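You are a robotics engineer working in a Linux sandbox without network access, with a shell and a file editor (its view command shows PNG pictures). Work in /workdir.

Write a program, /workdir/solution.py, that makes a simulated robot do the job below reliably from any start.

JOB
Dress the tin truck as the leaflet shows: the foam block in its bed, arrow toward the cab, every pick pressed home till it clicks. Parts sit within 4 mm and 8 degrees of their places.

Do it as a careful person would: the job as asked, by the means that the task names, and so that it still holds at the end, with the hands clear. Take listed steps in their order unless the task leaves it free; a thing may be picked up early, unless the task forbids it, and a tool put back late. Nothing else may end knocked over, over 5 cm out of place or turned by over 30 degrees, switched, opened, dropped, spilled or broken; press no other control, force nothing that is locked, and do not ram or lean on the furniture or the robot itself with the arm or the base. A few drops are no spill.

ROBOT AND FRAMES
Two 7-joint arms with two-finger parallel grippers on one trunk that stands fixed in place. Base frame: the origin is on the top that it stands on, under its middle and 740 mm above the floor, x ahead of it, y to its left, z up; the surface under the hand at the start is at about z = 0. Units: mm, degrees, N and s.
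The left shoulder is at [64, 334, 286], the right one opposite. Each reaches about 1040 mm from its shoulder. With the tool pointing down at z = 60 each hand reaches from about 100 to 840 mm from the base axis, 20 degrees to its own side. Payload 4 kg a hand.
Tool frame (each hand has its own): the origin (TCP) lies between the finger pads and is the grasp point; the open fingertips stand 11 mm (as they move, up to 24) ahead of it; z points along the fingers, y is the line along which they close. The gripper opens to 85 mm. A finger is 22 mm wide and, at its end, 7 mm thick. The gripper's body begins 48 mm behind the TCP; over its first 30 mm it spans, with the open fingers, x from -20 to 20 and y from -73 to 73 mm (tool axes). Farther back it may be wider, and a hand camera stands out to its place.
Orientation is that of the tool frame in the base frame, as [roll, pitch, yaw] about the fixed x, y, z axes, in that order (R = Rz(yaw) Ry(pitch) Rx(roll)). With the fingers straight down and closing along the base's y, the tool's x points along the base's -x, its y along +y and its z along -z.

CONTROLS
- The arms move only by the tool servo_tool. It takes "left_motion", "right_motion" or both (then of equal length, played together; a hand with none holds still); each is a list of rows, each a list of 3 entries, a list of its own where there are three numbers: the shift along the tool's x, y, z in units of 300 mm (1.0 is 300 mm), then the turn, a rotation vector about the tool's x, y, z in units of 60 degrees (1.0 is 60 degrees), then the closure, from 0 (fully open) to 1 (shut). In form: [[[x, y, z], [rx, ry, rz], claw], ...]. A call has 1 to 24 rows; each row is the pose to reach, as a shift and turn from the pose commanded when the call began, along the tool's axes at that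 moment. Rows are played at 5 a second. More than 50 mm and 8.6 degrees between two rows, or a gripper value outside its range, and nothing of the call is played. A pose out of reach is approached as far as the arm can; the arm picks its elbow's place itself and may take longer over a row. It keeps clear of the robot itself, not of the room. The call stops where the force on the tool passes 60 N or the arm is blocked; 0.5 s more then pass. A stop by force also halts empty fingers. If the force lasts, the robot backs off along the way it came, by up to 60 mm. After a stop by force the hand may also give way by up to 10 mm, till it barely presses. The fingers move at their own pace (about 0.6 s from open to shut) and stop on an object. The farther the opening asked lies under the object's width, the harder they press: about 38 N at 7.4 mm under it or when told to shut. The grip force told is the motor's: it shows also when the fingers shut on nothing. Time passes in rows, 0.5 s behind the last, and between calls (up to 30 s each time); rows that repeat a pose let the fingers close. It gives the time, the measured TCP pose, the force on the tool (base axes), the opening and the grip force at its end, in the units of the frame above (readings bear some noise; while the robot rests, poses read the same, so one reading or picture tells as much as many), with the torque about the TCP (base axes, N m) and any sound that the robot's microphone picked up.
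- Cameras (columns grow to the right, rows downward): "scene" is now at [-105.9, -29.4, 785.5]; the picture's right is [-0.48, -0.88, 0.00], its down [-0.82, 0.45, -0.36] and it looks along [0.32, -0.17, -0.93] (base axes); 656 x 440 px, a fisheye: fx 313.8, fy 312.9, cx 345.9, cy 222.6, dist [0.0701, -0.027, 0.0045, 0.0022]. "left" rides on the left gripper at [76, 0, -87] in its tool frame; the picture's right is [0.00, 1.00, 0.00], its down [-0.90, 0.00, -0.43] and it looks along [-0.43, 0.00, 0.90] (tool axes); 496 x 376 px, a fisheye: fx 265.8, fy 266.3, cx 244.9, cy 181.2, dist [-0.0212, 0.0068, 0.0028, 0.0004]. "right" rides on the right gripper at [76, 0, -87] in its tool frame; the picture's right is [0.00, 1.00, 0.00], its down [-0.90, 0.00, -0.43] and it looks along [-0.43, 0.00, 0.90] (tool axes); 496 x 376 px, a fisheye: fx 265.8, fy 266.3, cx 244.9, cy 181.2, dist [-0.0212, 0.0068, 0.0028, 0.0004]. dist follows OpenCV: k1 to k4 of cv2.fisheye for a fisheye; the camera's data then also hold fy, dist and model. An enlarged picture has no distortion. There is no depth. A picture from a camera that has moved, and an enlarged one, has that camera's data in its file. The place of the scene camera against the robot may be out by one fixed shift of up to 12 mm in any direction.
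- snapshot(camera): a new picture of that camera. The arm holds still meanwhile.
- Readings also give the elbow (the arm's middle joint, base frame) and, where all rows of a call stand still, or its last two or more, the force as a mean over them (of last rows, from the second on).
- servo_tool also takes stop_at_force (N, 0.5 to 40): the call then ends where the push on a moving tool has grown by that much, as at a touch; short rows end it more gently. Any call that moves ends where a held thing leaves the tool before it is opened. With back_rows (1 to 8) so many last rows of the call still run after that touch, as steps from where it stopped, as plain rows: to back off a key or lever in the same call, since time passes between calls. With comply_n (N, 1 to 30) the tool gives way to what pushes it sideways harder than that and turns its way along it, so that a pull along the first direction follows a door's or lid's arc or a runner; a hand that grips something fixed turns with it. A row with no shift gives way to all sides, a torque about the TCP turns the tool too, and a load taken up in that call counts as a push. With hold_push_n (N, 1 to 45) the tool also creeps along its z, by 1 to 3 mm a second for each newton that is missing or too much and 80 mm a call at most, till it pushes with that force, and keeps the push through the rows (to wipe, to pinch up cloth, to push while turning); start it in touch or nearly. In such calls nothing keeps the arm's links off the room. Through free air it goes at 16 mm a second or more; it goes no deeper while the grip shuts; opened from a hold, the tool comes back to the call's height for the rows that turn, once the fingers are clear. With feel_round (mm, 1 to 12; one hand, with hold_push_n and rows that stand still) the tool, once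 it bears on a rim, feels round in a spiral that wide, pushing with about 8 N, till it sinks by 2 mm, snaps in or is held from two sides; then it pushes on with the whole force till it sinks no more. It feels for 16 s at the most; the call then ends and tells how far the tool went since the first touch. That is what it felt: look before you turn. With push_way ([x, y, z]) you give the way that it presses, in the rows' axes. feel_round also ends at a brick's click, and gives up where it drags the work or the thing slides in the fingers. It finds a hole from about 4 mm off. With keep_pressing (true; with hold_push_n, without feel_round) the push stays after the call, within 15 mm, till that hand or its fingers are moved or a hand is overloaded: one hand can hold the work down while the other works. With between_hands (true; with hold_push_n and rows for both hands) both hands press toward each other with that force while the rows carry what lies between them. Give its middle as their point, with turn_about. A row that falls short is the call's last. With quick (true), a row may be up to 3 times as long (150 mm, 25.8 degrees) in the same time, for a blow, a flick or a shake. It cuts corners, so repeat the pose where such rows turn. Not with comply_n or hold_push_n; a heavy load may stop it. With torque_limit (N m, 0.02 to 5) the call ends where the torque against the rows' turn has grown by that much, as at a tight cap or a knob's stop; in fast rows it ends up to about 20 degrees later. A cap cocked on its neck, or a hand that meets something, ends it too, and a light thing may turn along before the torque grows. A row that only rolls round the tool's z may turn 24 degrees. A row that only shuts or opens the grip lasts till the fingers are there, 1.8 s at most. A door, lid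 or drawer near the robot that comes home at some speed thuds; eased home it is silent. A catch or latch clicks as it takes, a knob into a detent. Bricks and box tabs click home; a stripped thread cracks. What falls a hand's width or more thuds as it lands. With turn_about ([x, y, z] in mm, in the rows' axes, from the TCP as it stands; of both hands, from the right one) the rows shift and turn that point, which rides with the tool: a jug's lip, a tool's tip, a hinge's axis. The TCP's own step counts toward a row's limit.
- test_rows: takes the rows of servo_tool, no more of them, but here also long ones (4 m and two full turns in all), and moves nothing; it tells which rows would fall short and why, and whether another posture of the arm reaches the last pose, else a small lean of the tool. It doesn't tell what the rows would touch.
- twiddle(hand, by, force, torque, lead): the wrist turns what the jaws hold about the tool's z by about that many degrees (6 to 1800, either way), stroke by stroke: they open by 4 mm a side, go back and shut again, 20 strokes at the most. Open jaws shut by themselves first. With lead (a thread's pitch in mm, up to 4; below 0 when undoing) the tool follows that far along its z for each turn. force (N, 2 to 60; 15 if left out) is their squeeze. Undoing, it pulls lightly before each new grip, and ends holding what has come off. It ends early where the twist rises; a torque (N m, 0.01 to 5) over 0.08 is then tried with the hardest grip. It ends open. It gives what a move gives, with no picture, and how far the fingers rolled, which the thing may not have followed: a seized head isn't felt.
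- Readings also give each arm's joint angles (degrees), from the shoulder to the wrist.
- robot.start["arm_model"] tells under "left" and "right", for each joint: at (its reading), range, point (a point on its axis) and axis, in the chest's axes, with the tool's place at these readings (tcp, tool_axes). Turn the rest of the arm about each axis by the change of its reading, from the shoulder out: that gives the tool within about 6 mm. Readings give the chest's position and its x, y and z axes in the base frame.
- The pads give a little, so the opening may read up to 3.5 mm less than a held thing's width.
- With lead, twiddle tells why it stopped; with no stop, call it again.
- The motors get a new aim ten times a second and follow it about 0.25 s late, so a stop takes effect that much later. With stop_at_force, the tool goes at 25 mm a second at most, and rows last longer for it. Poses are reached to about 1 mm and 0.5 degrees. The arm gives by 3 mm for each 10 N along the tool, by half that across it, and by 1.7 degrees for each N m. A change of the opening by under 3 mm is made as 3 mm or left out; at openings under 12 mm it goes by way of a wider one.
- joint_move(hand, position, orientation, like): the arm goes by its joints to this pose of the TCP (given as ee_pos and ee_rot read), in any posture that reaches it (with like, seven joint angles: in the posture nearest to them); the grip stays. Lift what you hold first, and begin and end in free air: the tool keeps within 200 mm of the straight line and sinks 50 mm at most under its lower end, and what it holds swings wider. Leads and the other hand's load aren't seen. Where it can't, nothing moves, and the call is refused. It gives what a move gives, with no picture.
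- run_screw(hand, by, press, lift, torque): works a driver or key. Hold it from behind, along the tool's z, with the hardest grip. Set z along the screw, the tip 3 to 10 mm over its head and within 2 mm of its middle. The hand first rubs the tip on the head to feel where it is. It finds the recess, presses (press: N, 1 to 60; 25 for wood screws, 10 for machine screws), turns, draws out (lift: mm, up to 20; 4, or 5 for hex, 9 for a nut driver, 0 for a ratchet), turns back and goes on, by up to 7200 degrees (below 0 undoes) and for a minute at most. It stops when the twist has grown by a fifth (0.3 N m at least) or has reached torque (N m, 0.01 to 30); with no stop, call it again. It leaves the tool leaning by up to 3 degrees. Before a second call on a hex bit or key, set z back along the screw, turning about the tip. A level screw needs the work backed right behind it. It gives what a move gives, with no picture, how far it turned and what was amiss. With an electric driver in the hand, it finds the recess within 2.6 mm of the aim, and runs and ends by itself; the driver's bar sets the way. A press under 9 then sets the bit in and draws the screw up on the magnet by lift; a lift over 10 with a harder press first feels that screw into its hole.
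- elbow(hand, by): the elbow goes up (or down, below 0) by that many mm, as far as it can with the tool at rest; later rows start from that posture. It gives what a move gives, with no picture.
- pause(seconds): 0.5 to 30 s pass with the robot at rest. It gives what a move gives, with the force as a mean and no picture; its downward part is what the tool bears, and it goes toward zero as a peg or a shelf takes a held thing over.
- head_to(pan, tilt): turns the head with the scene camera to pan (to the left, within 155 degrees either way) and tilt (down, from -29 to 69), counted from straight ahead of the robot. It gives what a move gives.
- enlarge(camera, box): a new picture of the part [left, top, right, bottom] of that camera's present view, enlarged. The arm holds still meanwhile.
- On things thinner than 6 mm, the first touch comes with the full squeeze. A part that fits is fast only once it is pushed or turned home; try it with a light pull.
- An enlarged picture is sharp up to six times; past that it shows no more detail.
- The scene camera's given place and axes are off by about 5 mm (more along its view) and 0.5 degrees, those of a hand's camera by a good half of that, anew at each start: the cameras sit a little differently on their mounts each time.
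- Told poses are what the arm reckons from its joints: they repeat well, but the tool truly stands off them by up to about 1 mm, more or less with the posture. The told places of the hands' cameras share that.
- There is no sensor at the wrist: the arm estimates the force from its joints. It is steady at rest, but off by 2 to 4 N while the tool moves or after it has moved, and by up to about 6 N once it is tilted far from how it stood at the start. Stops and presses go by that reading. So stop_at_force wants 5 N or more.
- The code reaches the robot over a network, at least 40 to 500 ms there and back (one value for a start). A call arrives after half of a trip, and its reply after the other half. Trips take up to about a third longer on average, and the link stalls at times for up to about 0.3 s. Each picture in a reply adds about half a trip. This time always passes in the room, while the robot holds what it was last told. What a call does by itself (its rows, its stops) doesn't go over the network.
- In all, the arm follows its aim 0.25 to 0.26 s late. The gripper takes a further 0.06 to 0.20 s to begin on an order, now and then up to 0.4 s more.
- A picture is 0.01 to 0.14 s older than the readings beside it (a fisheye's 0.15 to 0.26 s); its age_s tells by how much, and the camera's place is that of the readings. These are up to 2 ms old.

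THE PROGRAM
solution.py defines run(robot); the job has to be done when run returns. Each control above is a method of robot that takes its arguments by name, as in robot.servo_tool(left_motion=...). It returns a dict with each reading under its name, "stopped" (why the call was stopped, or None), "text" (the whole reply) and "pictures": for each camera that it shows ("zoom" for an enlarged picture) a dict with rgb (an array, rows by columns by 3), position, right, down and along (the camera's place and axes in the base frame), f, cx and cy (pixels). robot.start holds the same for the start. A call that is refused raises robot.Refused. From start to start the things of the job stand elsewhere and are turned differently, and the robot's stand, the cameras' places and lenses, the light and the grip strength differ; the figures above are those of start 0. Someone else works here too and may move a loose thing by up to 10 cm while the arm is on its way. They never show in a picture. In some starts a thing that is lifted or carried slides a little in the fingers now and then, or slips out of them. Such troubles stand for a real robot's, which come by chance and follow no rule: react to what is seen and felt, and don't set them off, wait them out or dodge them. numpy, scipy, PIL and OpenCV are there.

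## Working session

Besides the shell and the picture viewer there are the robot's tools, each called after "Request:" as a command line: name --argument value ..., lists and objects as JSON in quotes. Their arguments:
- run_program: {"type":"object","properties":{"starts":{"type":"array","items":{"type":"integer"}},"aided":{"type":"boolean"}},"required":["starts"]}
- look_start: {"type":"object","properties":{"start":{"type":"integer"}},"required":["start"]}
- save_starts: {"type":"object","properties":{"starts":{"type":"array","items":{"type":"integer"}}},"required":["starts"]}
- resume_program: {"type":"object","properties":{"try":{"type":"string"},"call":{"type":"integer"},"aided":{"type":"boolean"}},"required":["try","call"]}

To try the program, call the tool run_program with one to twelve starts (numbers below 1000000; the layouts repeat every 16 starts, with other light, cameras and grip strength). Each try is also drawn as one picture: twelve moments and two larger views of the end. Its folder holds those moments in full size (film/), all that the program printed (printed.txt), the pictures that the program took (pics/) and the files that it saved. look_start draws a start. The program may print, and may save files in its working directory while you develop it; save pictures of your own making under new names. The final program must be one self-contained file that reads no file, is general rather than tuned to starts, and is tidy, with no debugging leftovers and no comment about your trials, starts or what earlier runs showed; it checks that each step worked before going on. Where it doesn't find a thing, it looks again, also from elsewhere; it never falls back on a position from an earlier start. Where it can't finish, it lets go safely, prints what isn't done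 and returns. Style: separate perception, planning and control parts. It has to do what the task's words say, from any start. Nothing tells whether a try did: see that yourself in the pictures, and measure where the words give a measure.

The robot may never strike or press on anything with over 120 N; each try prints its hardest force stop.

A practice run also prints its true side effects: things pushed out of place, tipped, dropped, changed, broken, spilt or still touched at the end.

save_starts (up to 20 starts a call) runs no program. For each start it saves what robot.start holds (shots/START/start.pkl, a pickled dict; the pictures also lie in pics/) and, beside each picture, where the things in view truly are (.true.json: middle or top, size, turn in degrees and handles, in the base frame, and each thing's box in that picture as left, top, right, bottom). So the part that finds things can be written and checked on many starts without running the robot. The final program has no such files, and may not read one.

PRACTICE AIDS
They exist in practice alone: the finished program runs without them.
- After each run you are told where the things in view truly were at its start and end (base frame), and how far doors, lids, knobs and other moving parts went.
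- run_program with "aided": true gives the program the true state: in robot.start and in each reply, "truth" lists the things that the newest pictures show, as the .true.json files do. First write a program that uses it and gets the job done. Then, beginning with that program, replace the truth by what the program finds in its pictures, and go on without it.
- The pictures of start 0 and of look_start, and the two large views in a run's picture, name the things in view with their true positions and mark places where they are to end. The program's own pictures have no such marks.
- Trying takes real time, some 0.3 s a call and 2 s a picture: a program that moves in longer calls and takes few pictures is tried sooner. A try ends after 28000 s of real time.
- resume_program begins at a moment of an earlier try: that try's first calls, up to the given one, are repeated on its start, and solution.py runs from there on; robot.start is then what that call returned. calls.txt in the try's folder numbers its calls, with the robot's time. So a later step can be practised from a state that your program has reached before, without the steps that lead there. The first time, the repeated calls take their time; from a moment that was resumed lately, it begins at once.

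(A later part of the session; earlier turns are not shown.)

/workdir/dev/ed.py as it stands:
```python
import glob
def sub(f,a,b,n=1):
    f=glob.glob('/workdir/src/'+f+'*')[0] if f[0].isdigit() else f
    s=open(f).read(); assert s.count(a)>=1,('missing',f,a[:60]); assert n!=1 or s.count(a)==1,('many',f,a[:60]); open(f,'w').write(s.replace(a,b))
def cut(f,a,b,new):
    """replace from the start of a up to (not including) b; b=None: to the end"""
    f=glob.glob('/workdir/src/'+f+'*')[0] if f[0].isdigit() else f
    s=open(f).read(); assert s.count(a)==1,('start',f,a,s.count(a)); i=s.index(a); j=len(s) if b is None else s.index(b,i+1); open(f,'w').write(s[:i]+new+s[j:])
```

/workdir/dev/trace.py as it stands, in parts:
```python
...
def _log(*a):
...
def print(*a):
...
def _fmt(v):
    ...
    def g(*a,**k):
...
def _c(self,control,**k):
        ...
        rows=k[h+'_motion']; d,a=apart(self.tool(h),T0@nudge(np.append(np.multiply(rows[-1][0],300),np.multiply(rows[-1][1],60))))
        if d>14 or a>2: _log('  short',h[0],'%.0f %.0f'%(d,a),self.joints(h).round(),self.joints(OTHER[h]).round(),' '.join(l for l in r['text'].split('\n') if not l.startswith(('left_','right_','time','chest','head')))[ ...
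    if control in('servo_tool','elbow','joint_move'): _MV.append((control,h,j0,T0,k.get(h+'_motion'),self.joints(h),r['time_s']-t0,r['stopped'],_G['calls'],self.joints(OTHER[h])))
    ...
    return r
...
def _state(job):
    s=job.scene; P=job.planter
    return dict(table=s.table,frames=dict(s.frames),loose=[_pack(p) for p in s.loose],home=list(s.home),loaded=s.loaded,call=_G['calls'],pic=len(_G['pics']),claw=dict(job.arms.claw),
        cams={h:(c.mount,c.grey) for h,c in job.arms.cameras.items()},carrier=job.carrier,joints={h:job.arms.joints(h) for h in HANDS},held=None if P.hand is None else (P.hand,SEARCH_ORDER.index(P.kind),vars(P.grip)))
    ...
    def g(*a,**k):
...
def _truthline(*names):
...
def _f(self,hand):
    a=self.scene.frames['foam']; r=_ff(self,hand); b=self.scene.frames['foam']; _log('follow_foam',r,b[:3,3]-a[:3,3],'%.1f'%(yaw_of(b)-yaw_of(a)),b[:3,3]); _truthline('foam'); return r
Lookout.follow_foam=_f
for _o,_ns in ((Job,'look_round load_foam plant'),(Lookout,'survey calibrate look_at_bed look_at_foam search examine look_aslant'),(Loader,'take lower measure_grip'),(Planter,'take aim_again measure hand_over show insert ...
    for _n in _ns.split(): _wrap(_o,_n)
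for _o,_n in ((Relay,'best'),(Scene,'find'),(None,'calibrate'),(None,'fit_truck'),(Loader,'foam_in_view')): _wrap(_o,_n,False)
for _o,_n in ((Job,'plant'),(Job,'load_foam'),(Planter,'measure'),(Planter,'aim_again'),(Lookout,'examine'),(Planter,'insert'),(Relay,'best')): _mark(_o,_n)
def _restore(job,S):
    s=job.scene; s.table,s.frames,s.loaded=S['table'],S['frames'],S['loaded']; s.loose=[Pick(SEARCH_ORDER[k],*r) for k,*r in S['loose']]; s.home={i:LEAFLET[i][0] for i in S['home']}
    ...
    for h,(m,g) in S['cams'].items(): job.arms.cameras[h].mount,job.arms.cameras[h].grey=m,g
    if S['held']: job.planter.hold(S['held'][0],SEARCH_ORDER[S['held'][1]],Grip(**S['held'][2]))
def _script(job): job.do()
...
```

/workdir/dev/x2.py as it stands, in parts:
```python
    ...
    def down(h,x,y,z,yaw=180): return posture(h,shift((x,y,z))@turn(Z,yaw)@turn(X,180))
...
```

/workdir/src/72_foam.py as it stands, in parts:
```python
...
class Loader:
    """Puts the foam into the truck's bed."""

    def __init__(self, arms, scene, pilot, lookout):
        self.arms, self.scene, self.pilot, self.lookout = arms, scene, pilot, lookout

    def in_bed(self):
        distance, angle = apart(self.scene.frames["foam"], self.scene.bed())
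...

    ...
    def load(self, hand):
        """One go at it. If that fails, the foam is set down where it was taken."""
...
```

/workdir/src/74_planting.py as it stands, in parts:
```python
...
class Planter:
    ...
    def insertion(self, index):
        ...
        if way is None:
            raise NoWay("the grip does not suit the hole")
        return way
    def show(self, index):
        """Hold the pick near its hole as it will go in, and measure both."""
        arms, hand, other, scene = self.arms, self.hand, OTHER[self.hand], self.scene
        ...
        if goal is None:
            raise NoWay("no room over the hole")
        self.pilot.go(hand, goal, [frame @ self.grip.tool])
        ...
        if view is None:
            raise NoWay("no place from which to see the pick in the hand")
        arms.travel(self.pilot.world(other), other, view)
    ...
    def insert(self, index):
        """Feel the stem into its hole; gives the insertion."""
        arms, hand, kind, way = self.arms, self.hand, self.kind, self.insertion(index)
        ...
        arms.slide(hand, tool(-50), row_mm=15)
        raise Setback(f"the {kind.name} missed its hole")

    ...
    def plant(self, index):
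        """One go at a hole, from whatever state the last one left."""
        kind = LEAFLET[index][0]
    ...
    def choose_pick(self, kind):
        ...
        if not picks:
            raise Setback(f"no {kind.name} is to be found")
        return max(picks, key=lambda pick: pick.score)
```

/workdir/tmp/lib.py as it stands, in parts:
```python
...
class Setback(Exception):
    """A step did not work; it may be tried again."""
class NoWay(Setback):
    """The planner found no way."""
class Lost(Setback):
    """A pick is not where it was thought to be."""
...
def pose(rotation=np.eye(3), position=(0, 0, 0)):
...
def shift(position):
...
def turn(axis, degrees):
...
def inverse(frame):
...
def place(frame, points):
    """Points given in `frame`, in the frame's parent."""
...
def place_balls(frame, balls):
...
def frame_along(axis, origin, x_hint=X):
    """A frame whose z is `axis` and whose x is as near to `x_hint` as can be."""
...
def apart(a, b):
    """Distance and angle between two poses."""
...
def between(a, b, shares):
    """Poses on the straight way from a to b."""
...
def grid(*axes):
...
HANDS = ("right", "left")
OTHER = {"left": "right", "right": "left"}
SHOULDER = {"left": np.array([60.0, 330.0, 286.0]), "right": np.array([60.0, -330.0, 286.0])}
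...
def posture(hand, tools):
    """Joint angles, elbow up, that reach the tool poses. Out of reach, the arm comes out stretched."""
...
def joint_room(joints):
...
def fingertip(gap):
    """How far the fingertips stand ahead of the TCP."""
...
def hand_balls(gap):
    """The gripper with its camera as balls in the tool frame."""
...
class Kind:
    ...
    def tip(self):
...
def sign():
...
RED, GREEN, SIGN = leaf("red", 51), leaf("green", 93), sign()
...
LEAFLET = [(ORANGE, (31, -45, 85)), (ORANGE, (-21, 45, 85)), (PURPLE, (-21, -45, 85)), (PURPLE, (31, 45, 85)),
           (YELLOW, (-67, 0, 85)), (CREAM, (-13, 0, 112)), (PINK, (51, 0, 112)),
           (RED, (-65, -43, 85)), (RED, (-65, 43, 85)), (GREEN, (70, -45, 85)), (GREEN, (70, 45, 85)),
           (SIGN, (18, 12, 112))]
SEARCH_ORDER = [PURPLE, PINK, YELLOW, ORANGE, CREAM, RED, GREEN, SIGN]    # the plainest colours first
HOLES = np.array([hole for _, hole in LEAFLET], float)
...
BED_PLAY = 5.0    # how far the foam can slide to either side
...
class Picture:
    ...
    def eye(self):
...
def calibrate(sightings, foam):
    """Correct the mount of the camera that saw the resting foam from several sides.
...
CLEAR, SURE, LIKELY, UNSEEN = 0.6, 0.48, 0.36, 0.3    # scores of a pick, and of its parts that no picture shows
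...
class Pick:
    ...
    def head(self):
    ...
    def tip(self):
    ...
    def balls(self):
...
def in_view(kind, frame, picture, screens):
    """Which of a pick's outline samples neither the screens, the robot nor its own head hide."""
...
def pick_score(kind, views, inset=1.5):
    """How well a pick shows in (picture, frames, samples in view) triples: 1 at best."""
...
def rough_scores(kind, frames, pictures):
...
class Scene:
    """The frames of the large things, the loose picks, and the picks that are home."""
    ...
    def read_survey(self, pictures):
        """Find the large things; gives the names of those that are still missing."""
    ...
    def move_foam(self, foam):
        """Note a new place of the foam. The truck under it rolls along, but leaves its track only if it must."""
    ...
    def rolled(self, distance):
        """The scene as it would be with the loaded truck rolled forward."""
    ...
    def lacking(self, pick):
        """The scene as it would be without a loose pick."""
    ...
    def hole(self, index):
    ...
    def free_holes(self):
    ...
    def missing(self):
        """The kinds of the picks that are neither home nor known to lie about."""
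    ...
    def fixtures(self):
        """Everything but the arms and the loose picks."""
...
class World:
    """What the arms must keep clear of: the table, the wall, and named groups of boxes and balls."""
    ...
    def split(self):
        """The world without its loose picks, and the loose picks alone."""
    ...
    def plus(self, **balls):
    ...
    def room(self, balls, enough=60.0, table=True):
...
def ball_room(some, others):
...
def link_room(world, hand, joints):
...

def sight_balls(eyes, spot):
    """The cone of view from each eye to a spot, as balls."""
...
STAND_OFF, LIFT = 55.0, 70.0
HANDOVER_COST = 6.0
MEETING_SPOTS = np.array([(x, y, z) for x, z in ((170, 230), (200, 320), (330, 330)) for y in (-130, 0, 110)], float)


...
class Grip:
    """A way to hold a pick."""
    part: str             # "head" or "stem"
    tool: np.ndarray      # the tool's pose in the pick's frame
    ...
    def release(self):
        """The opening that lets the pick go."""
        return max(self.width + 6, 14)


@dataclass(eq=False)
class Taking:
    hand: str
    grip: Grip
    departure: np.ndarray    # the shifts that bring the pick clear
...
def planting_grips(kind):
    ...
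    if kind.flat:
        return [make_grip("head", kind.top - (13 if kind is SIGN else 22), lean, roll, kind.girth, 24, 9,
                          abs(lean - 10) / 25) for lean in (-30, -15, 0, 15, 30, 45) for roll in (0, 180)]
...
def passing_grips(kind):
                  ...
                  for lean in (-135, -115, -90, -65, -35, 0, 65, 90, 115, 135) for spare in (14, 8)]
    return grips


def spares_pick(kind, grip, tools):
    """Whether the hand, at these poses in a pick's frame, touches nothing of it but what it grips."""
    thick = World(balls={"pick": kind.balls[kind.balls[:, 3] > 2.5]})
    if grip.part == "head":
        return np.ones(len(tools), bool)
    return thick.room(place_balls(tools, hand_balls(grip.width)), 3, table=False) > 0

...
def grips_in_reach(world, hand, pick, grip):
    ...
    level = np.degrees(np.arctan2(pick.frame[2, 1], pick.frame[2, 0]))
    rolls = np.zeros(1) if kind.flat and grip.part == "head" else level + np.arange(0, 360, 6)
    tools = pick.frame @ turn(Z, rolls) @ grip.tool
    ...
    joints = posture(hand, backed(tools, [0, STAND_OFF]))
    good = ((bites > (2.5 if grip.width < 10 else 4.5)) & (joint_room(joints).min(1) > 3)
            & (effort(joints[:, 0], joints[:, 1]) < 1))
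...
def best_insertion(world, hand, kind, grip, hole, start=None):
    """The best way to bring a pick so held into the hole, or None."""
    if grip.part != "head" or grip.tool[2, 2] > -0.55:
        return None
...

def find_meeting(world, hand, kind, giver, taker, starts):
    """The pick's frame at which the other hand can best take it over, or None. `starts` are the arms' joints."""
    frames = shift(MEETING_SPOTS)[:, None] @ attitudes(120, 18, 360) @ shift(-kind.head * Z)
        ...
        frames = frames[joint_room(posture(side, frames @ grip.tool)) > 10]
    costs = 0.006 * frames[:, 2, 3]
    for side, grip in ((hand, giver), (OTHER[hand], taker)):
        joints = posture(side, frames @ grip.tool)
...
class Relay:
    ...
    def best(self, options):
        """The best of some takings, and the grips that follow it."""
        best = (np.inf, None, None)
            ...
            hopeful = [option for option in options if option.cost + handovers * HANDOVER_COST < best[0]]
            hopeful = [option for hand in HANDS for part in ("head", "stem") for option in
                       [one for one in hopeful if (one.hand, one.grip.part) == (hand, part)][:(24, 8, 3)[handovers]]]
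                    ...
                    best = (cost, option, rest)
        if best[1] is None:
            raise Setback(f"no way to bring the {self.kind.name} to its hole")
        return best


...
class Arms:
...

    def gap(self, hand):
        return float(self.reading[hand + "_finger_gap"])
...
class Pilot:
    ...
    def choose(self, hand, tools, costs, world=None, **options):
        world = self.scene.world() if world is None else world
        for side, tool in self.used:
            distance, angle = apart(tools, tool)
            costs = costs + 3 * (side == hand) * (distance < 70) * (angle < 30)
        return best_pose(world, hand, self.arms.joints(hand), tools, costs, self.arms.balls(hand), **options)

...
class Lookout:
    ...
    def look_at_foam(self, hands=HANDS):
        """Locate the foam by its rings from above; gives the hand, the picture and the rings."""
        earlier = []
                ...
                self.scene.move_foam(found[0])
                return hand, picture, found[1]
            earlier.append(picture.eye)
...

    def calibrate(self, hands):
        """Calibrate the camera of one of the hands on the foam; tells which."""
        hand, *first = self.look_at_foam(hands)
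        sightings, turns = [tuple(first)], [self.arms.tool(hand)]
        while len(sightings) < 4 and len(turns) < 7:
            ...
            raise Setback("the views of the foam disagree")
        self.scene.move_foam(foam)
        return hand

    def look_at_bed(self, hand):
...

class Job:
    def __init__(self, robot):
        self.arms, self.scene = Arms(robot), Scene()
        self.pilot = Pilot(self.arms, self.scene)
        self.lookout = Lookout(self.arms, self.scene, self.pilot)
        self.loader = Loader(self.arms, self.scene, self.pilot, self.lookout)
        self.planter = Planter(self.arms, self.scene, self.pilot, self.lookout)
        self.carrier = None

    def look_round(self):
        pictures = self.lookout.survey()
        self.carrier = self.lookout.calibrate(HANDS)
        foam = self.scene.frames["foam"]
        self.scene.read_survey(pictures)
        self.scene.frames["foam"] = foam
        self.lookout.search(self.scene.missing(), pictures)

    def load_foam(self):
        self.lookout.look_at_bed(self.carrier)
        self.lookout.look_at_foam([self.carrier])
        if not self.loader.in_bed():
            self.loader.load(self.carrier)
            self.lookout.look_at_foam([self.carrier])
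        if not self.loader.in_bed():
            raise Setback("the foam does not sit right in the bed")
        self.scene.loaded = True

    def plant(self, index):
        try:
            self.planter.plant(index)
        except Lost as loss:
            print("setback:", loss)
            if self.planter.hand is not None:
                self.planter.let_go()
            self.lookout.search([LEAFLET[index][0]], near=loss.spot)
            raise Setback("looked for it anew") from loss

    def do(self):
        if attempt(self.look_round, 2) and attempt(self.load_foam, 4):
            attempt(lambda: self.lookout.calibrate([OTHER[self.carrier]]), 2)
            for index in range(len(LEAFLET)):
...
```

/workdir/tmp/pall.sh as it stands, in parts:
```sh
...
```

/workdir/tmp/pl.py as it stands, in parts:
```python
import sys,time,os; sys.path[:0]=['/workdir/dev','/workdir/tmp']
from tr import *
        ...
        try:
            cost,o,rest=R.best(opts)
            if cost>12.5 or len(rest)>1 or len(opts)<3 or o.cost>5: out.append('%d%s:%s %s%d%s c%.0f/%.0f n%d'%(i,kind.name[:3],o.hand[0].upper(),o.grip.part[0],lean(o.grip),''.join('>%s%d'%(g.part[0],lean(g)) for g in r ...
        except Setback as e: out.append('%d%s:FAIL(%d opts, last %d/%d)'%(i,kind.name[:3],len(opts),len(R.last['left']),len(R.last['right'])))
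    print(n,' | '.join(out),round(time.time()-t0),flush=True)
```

```bash
cd /workdir && cat > src/74_handling.py <<'E'
# =============================================================================
# The job: handling the picks
# =============================================================================

# How far a pick may sit off its planned place in the fingers: along and about the axes of `Handler.handle`.
GRIP_SLACK = {"stem": (4, 1, 4, 2, 10, 12), "face": (5, 1, 5, 2, 12, 2), "edges": (4, 2, 4, 6, 12, 15),
              "head": (4, 1, 4, 10, 12, 10)}


class Handler:
    """Takes picks up, passes them between the hands, and lays them down."""

    def __init__(self, arms, scene, pilot, lookout):
        self.arms, self.scene, self.pilot, self.lookout = arms, scene, pilot, lookout
        self.hand = self.kind = self.grip = None    # of the pick that is being carried

    def held(self):
        return Pick(self.kind, self.arms.tool(self.hand) @ inverse(self.grip.tool))

    def handle(self):
        """The point between the fingers, with z along the pick and y across the pads."""
        tool, axis = self.arms.tool(self.hand), self.held().frame[:3, 2]
        return frame_along(axis, place(tool, self.grip.middle), np.cross(tool[:3, 1], axis))

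    def hold(self, hand, pick, grip):
        """Note that a hand has a pick where it is now."""
        self.hand, self.kind = hand, pick.kind
        self.grip = replace(grip, tool=inverse(pick.frame) @ self.arms.tool(hand))
        self.arms.load[hand] = place_balls(inverse(self.grip.tool), pick.kind.balls)

    def has(self, hand, grip):
        """Whether the fingers' gap fits the grip."""
        return grip.width - 4.2 < self.arms.gap(hand) < grip.width + 5

    def check_hold(self):
        if not self.has(self.hand, self.grip):
            spot, name = self.held().middle, self.kind.name
            self.let_go()
            raise Lost(f"the {name} has slipped out of the fingers", spot)

    def grasp(self, hand, tool, grip):
        """Go in from the stand-off and pinch; if that fails, back out again."""
        arms = self.arms
        stopped = arms.slide(hand, tool @ shift(-40 * Z), tool @ shift(-25 * Z), row_mm=15, stop_at_force=20)
        stopped = stopped or arms.slide(hand, tool, row_mm=4, stop_at_force=8)
        if not stopped or apart(arms.tool(hand), tool)[0] < 4:
            arms.set_gap(hand, grip.width - 8)
            if self.has(hand, grip):
                return
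        arms.set_gap(hand, grip.opening)
        arms.slide(hand, tool @ shift(-STAND_OFF * Z))
        raise Setback("the fingers missed the pick")

    def let_go(self, spare=0.0):
        hand, release = self.hand, self.grip.release + spare
        self.arms.load[hand] = np.zeros((0, 4))
        self.hand = self.kind = self.grip = None
        self.arms.set_gap(hand, release)
        self.arms.slide(hand, self.arms.tool(hand) @ shift(-(45 + 5 * spare) * Z), row_mm=12)

    def take(self, pick, taking, pictures):
        """Take up a loose pick that the pictures show."""
        arms, hand, grip = self.arms, taking.hand, taking.grip
        tool = pick.frame @ grip.tool
        arms.set_gap(hand, grip.opening)
        self.pilot.go(hand, tool @ shift(-STAND_OFF * Z), [tool, shift(taking.departure[-1]) @ tool])
        self.grasp(hand, self.aim_again(hand, pick, grip, pictures), grip)
        self.scene.loose.remove(pick)
        self.hold(hand, pick, grip)
        arms.slide(hand, *(shift(taking.departure) @ arms.tool(hand)), row_mm=5, stop_at_force=15)
        self.check_hold()

    def aim_again(self, hand, pick, grip, pictures):
        """From just before a pick, check that it is still there; gives the corrected tool pose."""
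        picture, screens = self.lookout.pick_picture(hand, pick), self.scene.fixtures()
        fit = fit_pick(pick.kind, pick.frame, [*pictures, picture], screens, [1.5] * len(pictures) + [0.3],
                       reaches=(4, 2, 1.5, 1))
        view = (picture, fit.frame, in_view(pick.kind, fit.frame, picture, screens))
        if pick_score(pick.kind, [view]) < UNSEEN - 0.04 or np.linalg.norm(fit.head - pick.head) > 8:
            self.scene.loose.remove(pick)
            raise Lost(f"the {pick.kind.name} is no longer where it was", pick.middle)
        middle, tool = place(grip.tool, grip.middle), pick.frame @ grip.tool
        correction = place(fit.frame, middle) - place(pick.frame, middle)
        headroom = screens.headroom(place_balls(tool, hand_balls(grip.width)))
        correction[2] = max(correction[2], 0.6 - headroom) if headroom > 1 else 0
        pick.frame = shift(correction) @ pick.frame
        return shift(correction) @ tool

    def measure(self):
        """Measure the pick in the hand with both hands' cameras, from where they are."""
        self.check_hold()
        kind, guess, handle = self.kind, self.held(), self.handle()
        pictures = [self.lookout.pick_picture(side, guess) for side in (self.hand, OTHER[self.hand])]

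        def fitted(frame):
            return fit_pick(kind, frame, pictures, self.scene.fixtures(), (0.2, 1.0), handle,
                            GRIP_SLACK[self.grip.part])

        fit = fitted(guess.frame)
        if fit.score < CLEAR:
            slips = turn(Y, np.arange(-60, 61, 4.0))[:, None] @ shift(grid([-8, 0, 8], [0], [-8, 0, 8]))
            frames = (handle @ slips @ inverse(handle) @ guess.frame).reshape(-1, 4, 4)
            other = fitted(frames[rough_scores(kind, frames, pictures).argmax()])
            fit = other if other.score > fit.score + 0.03 else fit
        self.check_hold()
        if fit.score < LIKELY:
            raise Setback(f"the {kind.name} is hard to make out in the hand")
        self.hold(self.hand, fit, self.grip)

    def hand_over(self, taker):
        """Pass the pick to the other hand, which takes it with the grip `taker`."""
        arms, hand, other = self.arms, self.hand, OTHER[self.hand]
        frame = find_meeting(self.scene.world(), hand, self.kind, self.grip, taker, arms.postures(), self.pilot.used)
        if frame is None:
            raise NoWay("no place to pass the pick on")
        arms.set_gap(other, taker.opening)
        self.pilot.go(hand, frame @ self.grip.tool)
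        self.check_hold()
        arms.travel(self.pilot.world(other), other, frame @ taker.tool @ shift(-(STAND_OFF + 10) * Z))
        self.measure()
        pick = self.held()
        tool = pick.frame @ taker.tool
        if handover_room(self.grip, [taker])[0] < 1 or not reachable(self.scene.world(), other, tool[None], 2.0)[0][0]:
            raise Setback("the pick sits in the hand otherwise than planned")
        self.grasp(other, tool, taker)
        self.let_go(4)
        self.hold(other, pick, taker)
        self.check_hold()

    def put_down(self):
        """Lay the pick on a free part of the table."""
        self.check_hold()
        tools, costs = laying_poses(self.scene, self.kind, self.grip)
        goal, _ = self.pilot.choose(self.hand, shift(30 * Z) @ tools, costs, margin=20)
        if goal is None:
            raise NoWay("no place to lay the pick down")
        self.pilot.go(self.hand, goal)
        self.arms.slide(self.hand, shift(-29 * Z) @ goal, row_mm=3, stop_at_force=6)
        self.check_hold()
        self.scene.loose.append(self.held())
        self.let_go(4)
E
git -C /workdir status 2>/dev/null | head -1; cp src/74_planting.py tmp/old_74_planting.txt; rm src/74_planting.py
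cat > src/76_planting.py <<'E'
# =============================================================================
# The job: planting the picks
# =============================================================================

FEELING_OFFSETS = [(0, 0), (2.5, 0), (-2.5, 0), (0, 2.5), (0, -2.5)]
AWKWARD = 8.0       # a taking that costs more is worth making room for
ARM_GIVE = 0.3      # mm for each newton along the tool


class Planter:
    """Fetches picks and presses them into the foam."""

    def __init__(self, arms, scene, pilot, lookout, loader):
        self.arms, self.scene, self.pilot, self.lookout, self.loader = arms, scene, pilot, lookout, loader
        self.handler = Handler(arms, scene, pilot, lookout)
        self.tried = []    # for the present hole: the spots of the picks that were gone for
        self.grasped = []  # and the tool poses at which they were grasped

    def begin(self):
        self.tried, self.grasped, self.pilot.used = [], [], []

    def choose_pick(self, kind):
        if not any(pick.kind is kind for pick in self.scene.loose):
            self.lookout.search([kind])
        picks = [pick for pick in self.scene.loose if pick.kind is kind]
        if not picks:
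            raise Setback(f"no {kind.name} is to be found")
        pick = min(picks, key=lambda pick: sum(np.linalg.norm(pick.middle - spot) < 40 for spot in self.tried) // 2
                   - pick.score)
        self.tried.append(pick.middle)
        return pick

    def best_taking(self, scene, pick, index):
        """The best way to take a pick for its hole in some scene; None if there is none."""
        world = scene.lacking(pick).world()
        options = takings(world, pick)
        for option in options:
            tool = pick.frame @ option.grip.tool
            option.cost += 5 * sum(np.dot(apart(tool, earlier), (1, 0.6)) < 15 for earlier in self.grasped)
        relay = Relay(world, pick.kind, scene.hole(index), self.arms.postures())
        return relay.best(sorted(options, key=lambda option: option.cost))[0]

    def make_room(self, pick, index, taking):
        """Roll the truck or lay a neighbour aside if that makes a pick much easier to take; tells whether it did."""
        def cost_in(scene):
            option = self.best_taking(scene, pick, index)
            return np.inf if option is None else option.cost

        plans = [(cost_in(self.scene.rolled(distance)) + 0.03 * abs(distance), self.loader.roll, distance)
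                 for distance in ROLL_DISTANCES if self.loader.may_roll(distance)]
        plans += [(cost_in(self.scene.lacking(other)) + 2, self.lay_aside, other) for other in self.scene.loose
                  if other is not pick and ball_room(other.balls, pick.balls) < 60]
        for cost, action, subject in sorted(plans, key=lambda plan: plan[0])[:3]:
            if cost < (np.inf if taking is None else taking.cost - 3):
                with contextlib.suppress(NoWay):
                    action(subject)
                    return True
        return False

    def lay_aside(self, pick):
        pick, pictures = self.lookout.examine(pick)
        options = takings(self.scene.lacking(pick).world(), pick)
        if not options:
            raise NoWay(f"no way to take the {pick.kind.name}")
        self.handler.take(pick, options[0], pictures)
        self.handler.put_down()

    def fetch(self, pick, pictures, index):
        """Take up a pick in a grip that leads to its hole."""
        taking = self.best_taking(self.scene, pick, index)
        if (taking is None or taking.cost > AWKWARD) and self.make_room(pick, index, taking):
            pick, pictures = self.lookout.examine(pick)
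            taking = self.best_taking(self.scene, pick, index)
        if taking is None:
            raise NoWay(f"no way to bring the {pick.kind.name} to its hole")
        self.grasped.append(pick.frame @ taking.grip.tool)
        self.handler.take(pick, taking, pictures)

    def regrip(self, index):
        """Pass the pick on until a hand holds it in a grip that suits the hole."""
        handler = self.handler
        for _ in range(4):
            relay = Relay(self.scene.world(), handler.kind, self.scene.hole(index), self.arms.postures())
            taking, following = relay.best([Taking(handler.hand, handler.grip, None, 0.0)])
            if taking is None:
                break
            if not following:
                return
            handler.hand_over(following[0])
        handler.put_down()
        raise Setback("the grip does not lead to the hole")

    def insertion(self, index):
        hand, kind, grip = self.handler.hand, self.handler.kind, self.handler.grip
        way = best_insertion(self.scene.world(), hand, kind, grip, self.scene.hole(index), self.arms.joints(hand))
        if way is None:
            raise NoWay("the grip does not suit the hole")
        return way

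    def show(self, index):
        """Hold the pick near its hole as it will go in, and measure both."""
        arms, scene, handler = self.arms, self.scene, self.handler
        hand, other, kind, grip = handler.hand, OTHER[handler.hand], handler.kind, handler.grip
        frame = self.insertion(index).frame
        goal, _ = self.pilot.choose(hand, *showing_poses(scene.world(), scene.table, kind, grip, frame), margin=12)
        if goal is None:
            raise NoWay("no room over the hole")
        self.pilot.go(hand, goal, [frame @ grip.tool])
        handler.check_hold()
        pick = handler.held()
        needed = self.pilot.sweep(hand, between(goal, frame @ grip.tool, (0, 0.5, 1)))
        eyes = eyes_round(pick.middle, (40, 55, 68, 80), (220, 330), 20)
        stems = place(pick.frame, np.outer([-kind.foot, -kind.foot / 2, 0], Z))
        costs = (pick_view_costs(scene.world().plus(holder=arms.body(hand, False)), pick, eyes, [arms.eye(hand)])
                 + backdrop_costs(scene.world(), scene.table, kind, eyes, stems))
        view, _ = self.pilot.choose(other, looking_poses(pick.middle, eyes), costs[:, None],
                                    scene.world().plus(holder=needed), margin=40, spot=pick.middle)
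        if view is None:
            raise NoWay("no place from which to see the pick in the hand")
        self.pilot.used.append((other, view))
        arms.travel(self.pilot.world(other), other, view)
        if not (self.lookout.follow_foam(hand) or self.lookout.follow_foam(other)):
            self.lookout.look_at_foam([other])
            raise Setback("the hole was not in sight")
        handler.measure()

    def insert(self, index):
        """Feel the stem into its hole; gives the insertion."""
        arms, way = self.arms, self.insertion(index)
        hand, kind, grip = self.handler.hand, self.handler.kind, self.handler.grip

        def tool(depth, aside=(0, 0)):
            return way.frame @ shift((*aside, kind.foot - depth)) @ grip.tool

        self.pilot.go(hand, tool(-50), [tool(kind.foot)])
        arms.slide(hand, tool(-12), row_mm=12, stop_at_force=12)
        for aside in FEELING_OFFSETS:
            arms.slide(hand, tool(-4, aside), row_mm=4, stop_at_force=8)
            self.handler.check_hold()
            if not arms.slide(hand, tool(9, aside), row_mm=0.8, stop_at_force=5):
                arms.slide(hand, tool(min(kind.foot - way.short, kind.foot - 7), aside), row_mm=2, stop_at_force=8)
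                self.handler.check_hold()
                return replace(way, frame=way.frame @ shift((*aside, 0)))
            arms.slide(hand, tool(-7, aside), row_mm=6)
        arms.slide(hand, tool(-50), row_mm=15)
        raise Setback(f"the {kind.name} missed its hole")

    def push_home(self, hand, home):
        """Push down to the tool pose `home`, harder and harder; tells whether the pick clicked or is all the way in."""
        arms, rest = self.arms, self.arms.force(hand)[2]
        arms.slide(hand, shift(-2.5 * Z) @ home, row_mm=2, stop_at_force=22)
        for _ in range(9):
            if arms.has_heard("snap") or arms.force(hand)[2] - rest > 31:
                break
            arms.slide(hand, shift(-1.5 * Z) @ arms.tool(hand))
        push, short = arms.force(hand)[2] - rest, arms.tool(hand)[2, 3] - home[2, 3]
        arms.slide(hand, shift(ARM_GIVE * max(push - 2, 0) * Z) @ arms.tool(hand))
        return arms.has_heard("snap") or push > 31 and abs(short) < 1.5

    def press_flat(self, index, way):
        """Push a leaf or the sign home in the grip, and use the hold to set the foam in the middle of the bed."""
        arms, handler, hand = self.arms, self.handler, self.handler.hand
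        if not self.push_home(hand, way.frame @ handler.grip.tool):
            handler.check_hold()
            arms.slide(hand, shift(75 * Z) @ arms.tool(hand), row_mm=3, stop_at_force=12)
            raise Setback(f"the {handler.kind.name} did not click")
        bed = self.scene.bed()
        astray = (place(inverse(bed), handler.held().frame[:3, 3]) - HOLES[index])[1]
        if 1.2 < abs(astray) < BED_PLAY + 2:
            arms.slide(hand, shift(-astray * bed[:3, 1]) @ arms.tool(hand), row_mm=1, stop_at_force=6)
            self.scene.frames["foam"] = shift(-astray * bed[:3, 1]) @ self.scene.frames["foam"]
        handler.let_go()

    def press_round(self, pick, index):
        """Press with the fingertips on the head of a round pick that stands in its hole."""
        tools, costs, gap = pressing_poses(pick.kind, self.scene.hole(index))
        world = self.scene.lacking(pick).world()
        choices = {hand: best_pose(world, hand, self.arms.joints(hand), tools, costs, hand_balls(gap), 3)
                   for hand in HANDS}
        hand = min(HANDS, key=lambda hand: choices[hand][1])
        home, short = choices[hand][0], pick.frame[2, 3] - self.scene.hole(index)[2, 3]
        if home is None:
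            raise NoWay(f"no room to press the {pick.kind.name}")
        self.pilot.go(hand, shift(50 * Z) @ home, [home])
        self.arms.set_gap(hand, gap)
        self.arms.slide(hand, shift((max(short, 8) + 4) * Z) @ home, row_mm=12, stop_at_force=12)
        clicked = self.push_home(hand, home)
        self.arms.slide(hand, shift(50 * Z) @ home)
        if not clicked:
            raise Setback(f"the {pick.kind.name} did not click")
        self.scene.loose.remove(pick)

    def stands_in(self, pick, index):
        local = inverse(self.scene.hole(index)) @ pick.frame
        return np.hypot(*local[:2, 3]) < 6 and local[2, 3] < 19 and local[2, 2] > 0.95

    def plant(self, index):
        """One go at a hole, from whatever state the last one left."""
        kind, handler = LEAFLET[index][0], self.handler
        if handler.kind not in (None, kind):
            handler.put_down()
        self.arms.sounds.clear()
        if handler.kind is None:
            standing = [pick for pick in self.scene.loose if pick.kind is kind and self.stands_in(pick, index)]
            pick, pictures = self.lookout.examine(standing[0] if standing else self.choose_pick(kind))
            if self.stands_in(pick, index) and not kind.flat:
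                return self.press_round(pick, index)
            self.fetch(pick, pictures, index)
        self.regrip(index)
        self.show(index)
        self.arms.sounds.clear()
        way = self.insert(index)
        if kind.flat:
            return self.press_flat(index, way)
        handler.let_go()
        self.scene.loose.append(Pick(kind, shift(max(way.short, 5) * Z) @ way.frame))
        self.press_round(self.scene.loose[-1], index)
E
cat > tmp/e.py <<'E'
import sys; sys.path.insert(0,'/workdir/dev')
from ed import *
sub('54','''    part: str             # "head" or "stem"''','''    part: str             # "stem", a round "head", or the "face" or the "edges" of a flat one''')
sub('54','''        return max(self.width + 6, 14)
''','''        return max(self.width + 6, 14)

    @property
    def middle(self):
        """The middle of what is gripped, in the tool frame."""
        return (fingertip(self.width) - self.bite) * Z
''')
sub('54','return [make_grip("head", kind.top - (13','return [make_grip("face", kind.top - (13')
sub('54','''    return grips


def spares_pick''','''    elif kind is not SIGN:
        grips += [make_grip("edges", kind.head, lean, 90, kind.span, kind.span + 12, 8, 5.0)
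                  for lean in (-125, -110, -90, -70, -55, 55, 70, 90, 110, 125)]
    return grips


def spares_pick''')
sub('54','''    thick = World(balls={"pick": kind.balls[kind.balls[:, 3] > 2.5]})
    if grip.part == "head":
        return np.ones(len(tools), bool)
''','''    if grip.part != "stem":
        return np.ones(len(tools), bool)
    thick = World(balls={"pick": kind.balls[kind.balls[:, 3] > 2.5]})
''')
sub('54','rolls = np.zeros(1) if kind.flat and grip.part == "head" else','rolls = np.zeros(1) if grip.part in ("face", "edges") else')
sub('54','(2.5 if grip.width < 10 else 4.5)','(4.5 if grip.part == "head" else 2.5)')
sub('54','if grip.part != "head" or grip.tool','if grip.part not in ("head", "face") or grip.tool')
sub('54','for part in ("head", "stem") for option in','for part in GRIP_PARTS for option in')
sub('54','HANDOVER_COST = 6.0\n','HANDOVER_COST = 6.0\nGRIP_PARTS = ("stem", "head", "face", "edges")\n')
sub('54','''"""The best of some takings, and the grips that follow it."""''','''"""The best of some takings (None if none leads to the hole), and the grips that follow it."""''')
sub('54','''        if best[1] is None:
            raise Setback(f"no way to bring the {self.kind.name} to its hole")
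        return best
''','''        return best[1:]
''')
sub('54','''def find_meeting(world, hand, kind, giver, taker, starts):
    """The pick's frame at which the other hand can best take it over, or None. `starts` are the arms' joints."""''','''def find_meeting(world, hand, kind, giver, taker, starts, used=()):
    """The pick's frame at which the other hand can best take it over, or None. `starts` are the arms' joints."""''')
sub('54','costs = 0.006 * frames[:, 2, 3]\n','costs = 0.006 * frames[:, 2, 3] + staleness(hand, frames @ giver.tool, used)\n')
sub('52','def sight_balls','''def staleness(hand, tools, used):
    """The cost of going again where a hand has been in earlier tries, which are (hand, tool pose) pairs."""
    nearness = [apart(tools, tool) for side, tool in used if side == hand]
    return 3 * sum((distance < 70) & (angle < 30) for distance, angle in nearness)


def sight_balls''')
sub('62','''        for side, tool in self.used:
            distance, angle = apart(tools, tool)
            costs = costs + 3 * (side == hand) * (distance < 70) * (angle < 30)
''','''        costs = costs + staleness(hand, tools, self.used)
''')
sub('60','''    def gap(self''','''    def postures(self):
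        return {hand: self.joints(hand) for hand in HANDS}

    def gap(self''')
sub('72','''        self.arms, self.scene, self.pilot, self.lookout = arms, scene, pilot, lookout
''','''        self.arms, self.scene, self.pilot, self.lookout = arms, scene, pilot, lookout
        self.rolled = 0.0    # how far the robot has pushed the truck forward
''')
sub('72','"""Puts the foam into the truck\'s bed."""','"""Puts the foam into the truck\'s bed, and rolls the truck."""')
open('/workdir/src/72_foam.py','a').write('''
    def pusher(self, scene, distance):
        """The hand that can best push the truck that far, and its pose at the touch (None if neither can)."""
        choices = {hand: pushing_pose(scene, hand, self.arms.joints(hand), distance) for hand in HANDS}
        hand = min(HANDS, key=lambda hand: choices[hand][1])
        return hand, choices[hand][0]

    def may_roll(self, distance):
        """Whether the truck can be pushed that far, and back to its place afterwards."""
        back = -self.rolled - distance
        return (can_roll(self.scene, distance) and self.pusher(self.scene, distance)[1] is not None
                and (abs(back) < 30 or self.pusher(self.scene.rolled(distance), back)[1] is not None))

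    def roll(self, distance):
        """Push the truck forward or back with the fingertips, and see where it stops."""
        arms, (hand, touch), before = self.arms, self.pusher(self.scene, distance), self.scene.frames["truck"]
        if touch is None:
            raise NoWay("no way to push the truck")
        start, end = (shift(way * before[:3, 0]) @ touch for way in (-np.sign(distance) * PUSH_RUN_UP, distance))
        arms.set_gap(hand, 0)
        self.pilot.go(hand, start, [end])
        arms.slide(hand, end, row_mm=3, stop_at_force=10)
        pushed = (arms.tool(hand) - touch)[:3, 3] @ before[:3, 0]
        arms.slide(hand, shift(-np.sign(distance) * PUSH_RUN_UP * before[:3, 0]) @ arms.tool(hand))
        self.scene.frames = self.scene.rolled(pushed).frames
        try:
            self.lookout.look_at_foam()
        finally:
            self.rolled += place(inverse(before), self.scene.frames["truck"][:3, 3])[0]

    def roll_back(self):
        if abs(self.rolled) > 12:
            self.roll(-self.rolled)
        if abs(self.rolled) > 30:
            raise Setback("the truck is not back in its place")
''')
cut('80','class Job:',None,'''class Job:
    def __init__(self, robot):
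        self.arms, self.scene = Arms(robot), Scene()
        self.pilot = Pilot(self.arms, self.scene)
        self.lookout = Lookout(self.arms, self.scene, self.pilot)
        self.loader = Loader(self.arms, self.scene, self.pilot, self.lookout)
        self.planter = Planter(self.arms, self.scene, self.pilot, self.lookout, self.loader)
        self.carrier = None    # the hand that carries the foam

    def look_round(self):
        pictures = self.lookout.survey()
        foam = self.scene.frames["foam"]
        self.carrier = min(HANDS, key=lambda hand: np.linalg.norm(SHOULDER[hand] - foam[:3, 3]))
        self.lookout.calibrate(self.carrier)
        foam = self.scene.frames["foam"]
        self.scene.read_survey(pictures)
        self.scene.frames["foam"] = foam
        self.lookout.search(self.scene.missing(), pictures)

    def load_foam(self):
        self.lookout.look_at_bed(self.carrier)
        self.lookout.look_at_foam([self.carrier])
        if not self.loader.in_bed():
            self.loader.load(self.carrier)
            self.lookout.look_at_foam([self.carrier])
        if not self.loader.in_bed():
            raise Setback("the foam does not sit right in the bed")
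        self.scene.loaded = True

    def plant(self, index):
        kind = LEAFLET[index][0]
        try:
            self.planter.plant(index)
        except Lost as loss:
            self.lookout.search(self.scene.missing(), near=loss.spot)
            raise
        self.scene.home[index] = kind

    def plant_all(self):
        """Go through the leaflet, and once more through the holes that stayed empty."""
        for tries in (7, 4):
            for index in self.scene.free_holes():
                self.planter.begin()
                attempt(functools.partial(self.plant, index), tries)

    def clear_away(self):
        if self.planter.handler.hand is not None:
            attempt(self.planter.handler.put_down, 3)
        if self.scene.loaded:
            attempt(self.loader.roll_back, 3)
        for hand in HANDS:
            attempt(functools.partial(self.pilot.park, hand), 2)

    def report(self):
        if not self.scene.loaded:
            print("not done: the foam is not in the bed")
        for index in self.scene.free_holes():
            print(f"not done: the {LEAFLET[index][0].name} at {LEAFLET[index][1]} is not home")

    def do(self):
        if attempt(self.look_round, 2) and attempt(self.load_foam, 4):
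            attempt(functools.partial(self.lookout.calibrate, OTHER[self.carrier]), 2)
            self.plant_all()
        self.clear_away()
        self.report()


def run(robot):
    Job(robot).do()
''')
sub('70','''    def calibrate(self, hands):
        """Calibrate the camera of one of the hands on the foam; tells which."""
        hand, *first = self.look_at_foam(hands)
        sightings, turns = [tuple(first)], [self.arms.tool(hand)]''','''    def calibrate(self, hand):
        """Calibrate a hand's camera on the foam."""
        sightings = [self.look_at_foam([hand])]
        turns = [self.arms.tool(hand)]''')
sub('70','''        self.scene.move_foam(foam)
        return hand
''','''        self.scene.move_foam(foam)
''')
sub('70','gives the hand, the picture and the rings','gives the picture and the rings')
sub('70','return hand, picture, found[1]','return picture, found[1]')
E
python3 tmp/e.py; grep -n "def _\(state\|restore\)" -A4 dev/trace.py | head -0
python3 - <<'E'
import sys; sys.path.insert(0,'/workdir/dev')
from ed import *
f='/workdir/dev/trace.py'
sub(f,"s=job.scene; P=job.planter\n","s=job.scene; P=job.planter.handler\n")
sub(f,"(Loader,'take lower measure_grip'),(Planter,'take aim_again measure hand_over show insert push_home press')","(Loader,'take lower measure_grip roll'),(Handler,'take aim_again measure hand_over put_down'),(Planter,'make_room lay_aside show insert push_home press_round')")
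sub(f,"((Relay,'best'),(Scene","((Planter,'best_taking'),(Scene")
sub(f,"(Planter,'measure'),(Planter,'aim_again'),(Lookout,'examine'),(Planter,'insert'),(Relay,'best'))","(Handler,'measure'),(Handler,'aim_again'),(Lookout,'examine'),(Planter,'insert'),(Planter,'fetch'),(Planter,'regrip'),(Job,'clear_away'))")
sub(f,"    if S['held']: job.planter.hold(S['held'][0],SEARCH_ORDER[S['held'][1]],Grip(**S['held'][2]))","""    job.loader.rolled=S.get('rolled',0.)
    if S['held']: h,g=S['held'][0],Grip(**S['held'][2]); job.planter.handler.hold(h,Pick(SEARCH_ORDER[S['held'][1]],job.arms.tool(h)@inverse(g.tool)),g)""")
sub(f,"claw=dict(job.arms.claw),","claw=dict(job.arms.claw),rolled=job.loader.rolled,")
sub(f,"_truthline('foam'); return r","_truthline('foam','tin truck'); return r")
sub(f,"if d>14 or a>2:","if d>14 or a>3:")
sub(f,"def _restore(","""_fp=fit_pick
def fit_pick(kind,guess,pictures,screens,drift,handle=None,*a,**k):
    r=_fp(kind,guess,pictures,screens,drift,handle,*a,**k)
    if handle is not None: st=inverse(handle)@r.frame@inverse(_G['job'].planter.handler.held().frame)@handle; _log('inhand',_fmt(r),st[:3,3],Rotation.from_matrix(st[:3,:3]).as_rotvec(degrees=True))
    return r
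def _restore(""")
sub('/workdir/tmp/pl.py','''        try:
            cost,o,rest=R.best(opts)
            if cost>12.5 or len(rest)>1''','''        try:
            o,rest=R.best(opts)
            if o is None: raise Setback()
            cost=o.cost+sum(g.cost for g in rest)
            if cost>12.5 or len(rest)>1''')
E
bash tmp/pall.sh tmp/pl.py
```

```text
16 8red:L s-70>f15 c6/13 n3 drag | 9gre:R s-90>f15 c10/17 n5 28
17 7red:R s110>f30 c6/13 n12 | 9gre:R s90>f15 c8/15 n9 25
18 7red:R s90>f30 c13/20 n2 | 10gre:R s-90>f30 c7/13 n4 30
19 3pur:L s-110>h28 c1/13 n41 | 10gre:R s90>f0 c5/12 n5 drag 28
20 10gre:R s-90>f30 c10/17 n2 drag 25
21 4yel:R h115>h28 c8/16 n6 28
22 10gre:R s90>f15 c5/12 n4 32
23 5cre:R h-65>s90>h28 c3/15 n2 28
24 7red:FAIL(0 opts, last 10/12) 30
25 9gre:FAIL(0 opts, last 10/12) 31
26 3pur:R s-90>h18 c3/14 n30 30
27 6pin:R h38 c8/8 n1 26
28 0ora:R h-115>s90>h38 c1/15 n28 29
29 0ora:R s90>h28 c4/13 n4 28
30 7red:L s-90>f15 c10/17 n4 | 8red:FAIL(0 opts, last 10/12) 29
31 10gre:FAIL(0 opts, last 12/12) 25
```

```bash
cd /workdir && cat > tmp/dbg.py <<'E'
from pl import *
for n,i in [(25,9),(31,10)]:
    s,p=upto(n,i); w=s.lacking(p).world(); solid=w.split()[0]
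    print(n,p.tip.round(),p.head.round(),{k:v[:2,3].round() for k,v in s.frames.items()})
    ways=departures(w,p); print([(round(c,1),x[8].round()) for c,x in ways])
    for hand in HANDS:
        opts=[o for g in passing_grips(p.kind) for o in grips_in_reach(w,hand,p,g)]
        opts.sort(key=lambda o:o[0]); print(hand,len(opts))
        for c,g in opts[:5]:
            tool=p.frame@g.tool; ok,j=reachable(w,hand,backed(tool,[0,STAND_OFF]),3.,8.)
            print('  ',g.part,lean(g),round(c,1),ok,j[0].round(),link_room(w,hand,j).round(),[(solid.room(place_balls(shift(x[2::2])@tool,hand_balls(g.width)),12,table=False).min().round(1),reachable(w,hand,(shift(x[2::2])@tool)[[3,-1]],3.,8.)[0].all()) for _,x in ways])
E
export OMP_NUM_THREADS=1 OPENBLAS_NUM_THREADS=1; cd tmp; python3 dbg.py | sed 's/np.float[0-9]*//g;s/np.//g;s/array//g'
```

```text
25 [305. -87.   8.] [ 219. -211.    5.] {'truck': ([ 344., -142.]), 'easel': ([ 171., -635.]), 'foam': ([ 344., -273.]), 'long rack': ([ 510., -100.]), 'square rack': ([ 350., -502.])}
[((2.4), ([-79., -14.,   2.])), ((2.4), ([-66.,  46.,   2.])), ((3.2), ([-44.,  -8.,   2.])), ((3.6), ([-118.,  -21.,    2.]))]
right 0
left 0
31 [ 153. -315.    8.] [ 221. -450.    5.] {'truck': ([ 294., -138.]), 'easel': ([ 125., -652.]), 'foam': ([ 294., -269.]), 'long rack': ([439., -24.]), 'square rack': ([ 238., -580.])}
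[((0.0), ([0., 0., 0.])), ((0.6), ([-9., 18.,  2.])), ((0.6), ([18.,  9.,  2.])), ((0.6), ([-19.,   6.,   2.]))]
right 0
left 0
```

```bash
cd /workdir && cat > tmp/dbg.py <<'E'
from pl import *
for n,i in [(25,9),(31,10)]:
    s,p=upto(n,i); w=s.lacking(p).world(); solid,loose=w.split(); kind=p.kind
    for grip in [g for g in passing_grips(kind) if (g.part=='edges' or abs(place(g.tool,g.middle)[2]-81)<1 and g.opening==14)]+[make_grip("edges", kind.head, l, 90, kind.span, kind.span + 8, 8, 5.0) for l in (-55,-40,40,55)]+[make_grip("stem", 81, l, 0, 5, 14, 8, 5.0) for l in (-45,45)]:
        level = np.degrees(np.arctan2(p.frame[2, 1], p.frame[2, 0]))
        rolls = np.zeros(1) if grip.part in ("face", "edges") else level + np.arange(0, 360, 6)
        tools = p.frame @ turn(Z, rolls) @ grip.tool
        tools = tools[tools[:, 2, 2] < -0.15]
        if not len(tools): continue
        back = np.maximum(0, 0.6 - w.headroom(place_balls(tools, hand_balls(grip.width)))) / -tools[:, 2, 2]
        tools=tools @ shift(-np.outer(back, Z)); b=grip.bite-back
        balls = place_balls(backed(tools, [0, 10, 22, 36, STAND_OFF]), hand_balls(grip.opening))
        room=solid.room(balls,12,table=False).min(1); jr=[joint_room(posture(h,backed(tools,[0,STAND_OFF]))).min(1) for h in HANDS]
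        k=np.argmax(room-99*(b<2.5))
        print(n,grip.part,lean(grip),grip.opening,'bite %.1f room %.1f jr %.0f %.0f'%(b[k],room[k],jr[0][k],jr[1][k]),tools[k,:3,2].round(1))
E
export OMP_NUM_THREADS=1 OPENBLAS_NUM_THREADS=1; cd tmp; python3 dbg.py
```

```text
25 stem -125 14 bite -129.7 room 11.5 jr 2 -48 [ 0.3 -0.9 -0.3]
25 stem -110 14 bite -6.3 room 2.4 jr 27 0 [ 0.4 -0.7 -0.6]
25 stem -90 14 bite 3.1 room -4.8 jr -3 17 [ 0.2 -0.1 -1. ]
25 stem -70 14 bite -25.4 room 12.0 jr 6 38 [ 0.9 -0.2 -0.5]
25 stem -55 14 bite -148.4 room 12.0 jr -8 16 [ 1.   0.  -0.2]
25 stem 55 14 bite -11.1 room 12.0 jr -12 16 [ 0.8  0.1 -0.5]
25 stem 70 14 bite -7.0 room 9.8 jr -4 31 [ 0.8 -0.1 -0.6]
25 stem 90 14 bite 3.1 room -12.0 jr -3 17 [ 0.2 -0.1 -1. ]
25 stem 110 14 bite -53.5 room -1.5 jr 31 -7 [ 0.5 -0.8 -0.4]
25 stem 125 14 bite -129.7 room 4.6 jr 2 -48 [ 0.3 -0.9 -0.3]
25 edges 55 48 bite -2.3 room -29.0 jr -35 1 [ 0.3  0.5 -0.8]
25 edges 70 48 bite 0.6 room -10.2 jr -35 27 [ 0.2  0.3 -0.9]
25 edges 90 48 bite 4.2 room -23.9 jr -8 37 [ 0.  0. -1.]
25 edges 110 48 bite 1.0 room -55.6 jr 11 20 [-0.2 -0.3 -0.9]
25 edges 125 48 bite -1.9 room -54.7 jr 25 23 [-0.3 -0.5 -0.8]
25 edges 40 44 bite -6.3 room -34.4 jr -27 -14 [ 0.4  0.6 -0.6]
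25 edges 55 44 bite -2.3 room -29.0 jr -35 1 [ 0.3  0.5 -0.8]
25 stem -45 14 bite -192.0 room 12.0 jr -24 -14 [ 1.   0.2 -0.2]
25 stem 45 14 bite -192.0 room 12.0 jr -24 -14 [ 1.   0.2 -0.2]
31 stem -125 14 bite -236.4 room 12.0 jr -30 -14 [ 1.  -0.1 -0.2]
31 stem -110 14 bite 1.8 room -11.7 jr -35 31 [ 0.1 -0.3 -0.9]
31 stem -90 14 bite 4.0 room 12.0 jr -9 -14 [-0.1 -0.  -1. ]
31 stem -70 14 bite -220.3 room 12.0 jr -38 -14 [-1.  -0.1 -0.2]
31 stem -55 14 bite -278.0 room 12.0 jr -41 -21 [-1.   0.1 -0.2]
31 stem 55 14 bite -1.4 room 12.0 jr -7 -14 [-0.3  0.5 -0.8]
31 stem 70 14 bite 1.4 room 12.0 jr -6 -14 [-0.2  0.3 -0.9]
31 stem 90 14 bite 4.9 room 12.0 jr -13 -14 [-0.  0. -1.]
31 stem 110 14 bite 1.8 room -15.9 jr -35 14 [ 0.1 -0.3 -0.9]
31 stem 125 14 bite -236.4 room 12.0 jr -30 -14 [ 1.  -0.1 -0.2]
31 edges 55 48 bite -7.8 room -8.7 jr -5 -14 [-0.3  0.5 -0.8]
31 edges 70 48 bite 0.6 room -2.1 jr -4 -14 [-0.2  0.3 -0.9]
31 edges 90 48 bite 4.2 room 7.3 jr -11 -14 [-0.  0. -1.]
31 edges 110 48 bite 1.0 room -1.2 jr -27 11 [ 0.1 -0.3 -0.9]
31 edges 125 48 bite -1.9 room -16.1 jr -35 10 [ 0.3 -0.5 -0.8]
31 edges 40 44 bite -25.0 room -14.2 jr -6 -22 [-0.4  0.7 -0.6]
31 edges 55 44 bite -7.8 room -7.6 jr -5 -14 [-0.3  0.5 -0.8]
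31 stem -45 14 bite -206.6 room 12.0 jr -39 -24 [-0.9  0.3 -0.2]
31 stem 45 14 bite -192.0 room 12.0 jr -39 -23 [-0.9  0.3 -0.2]
```

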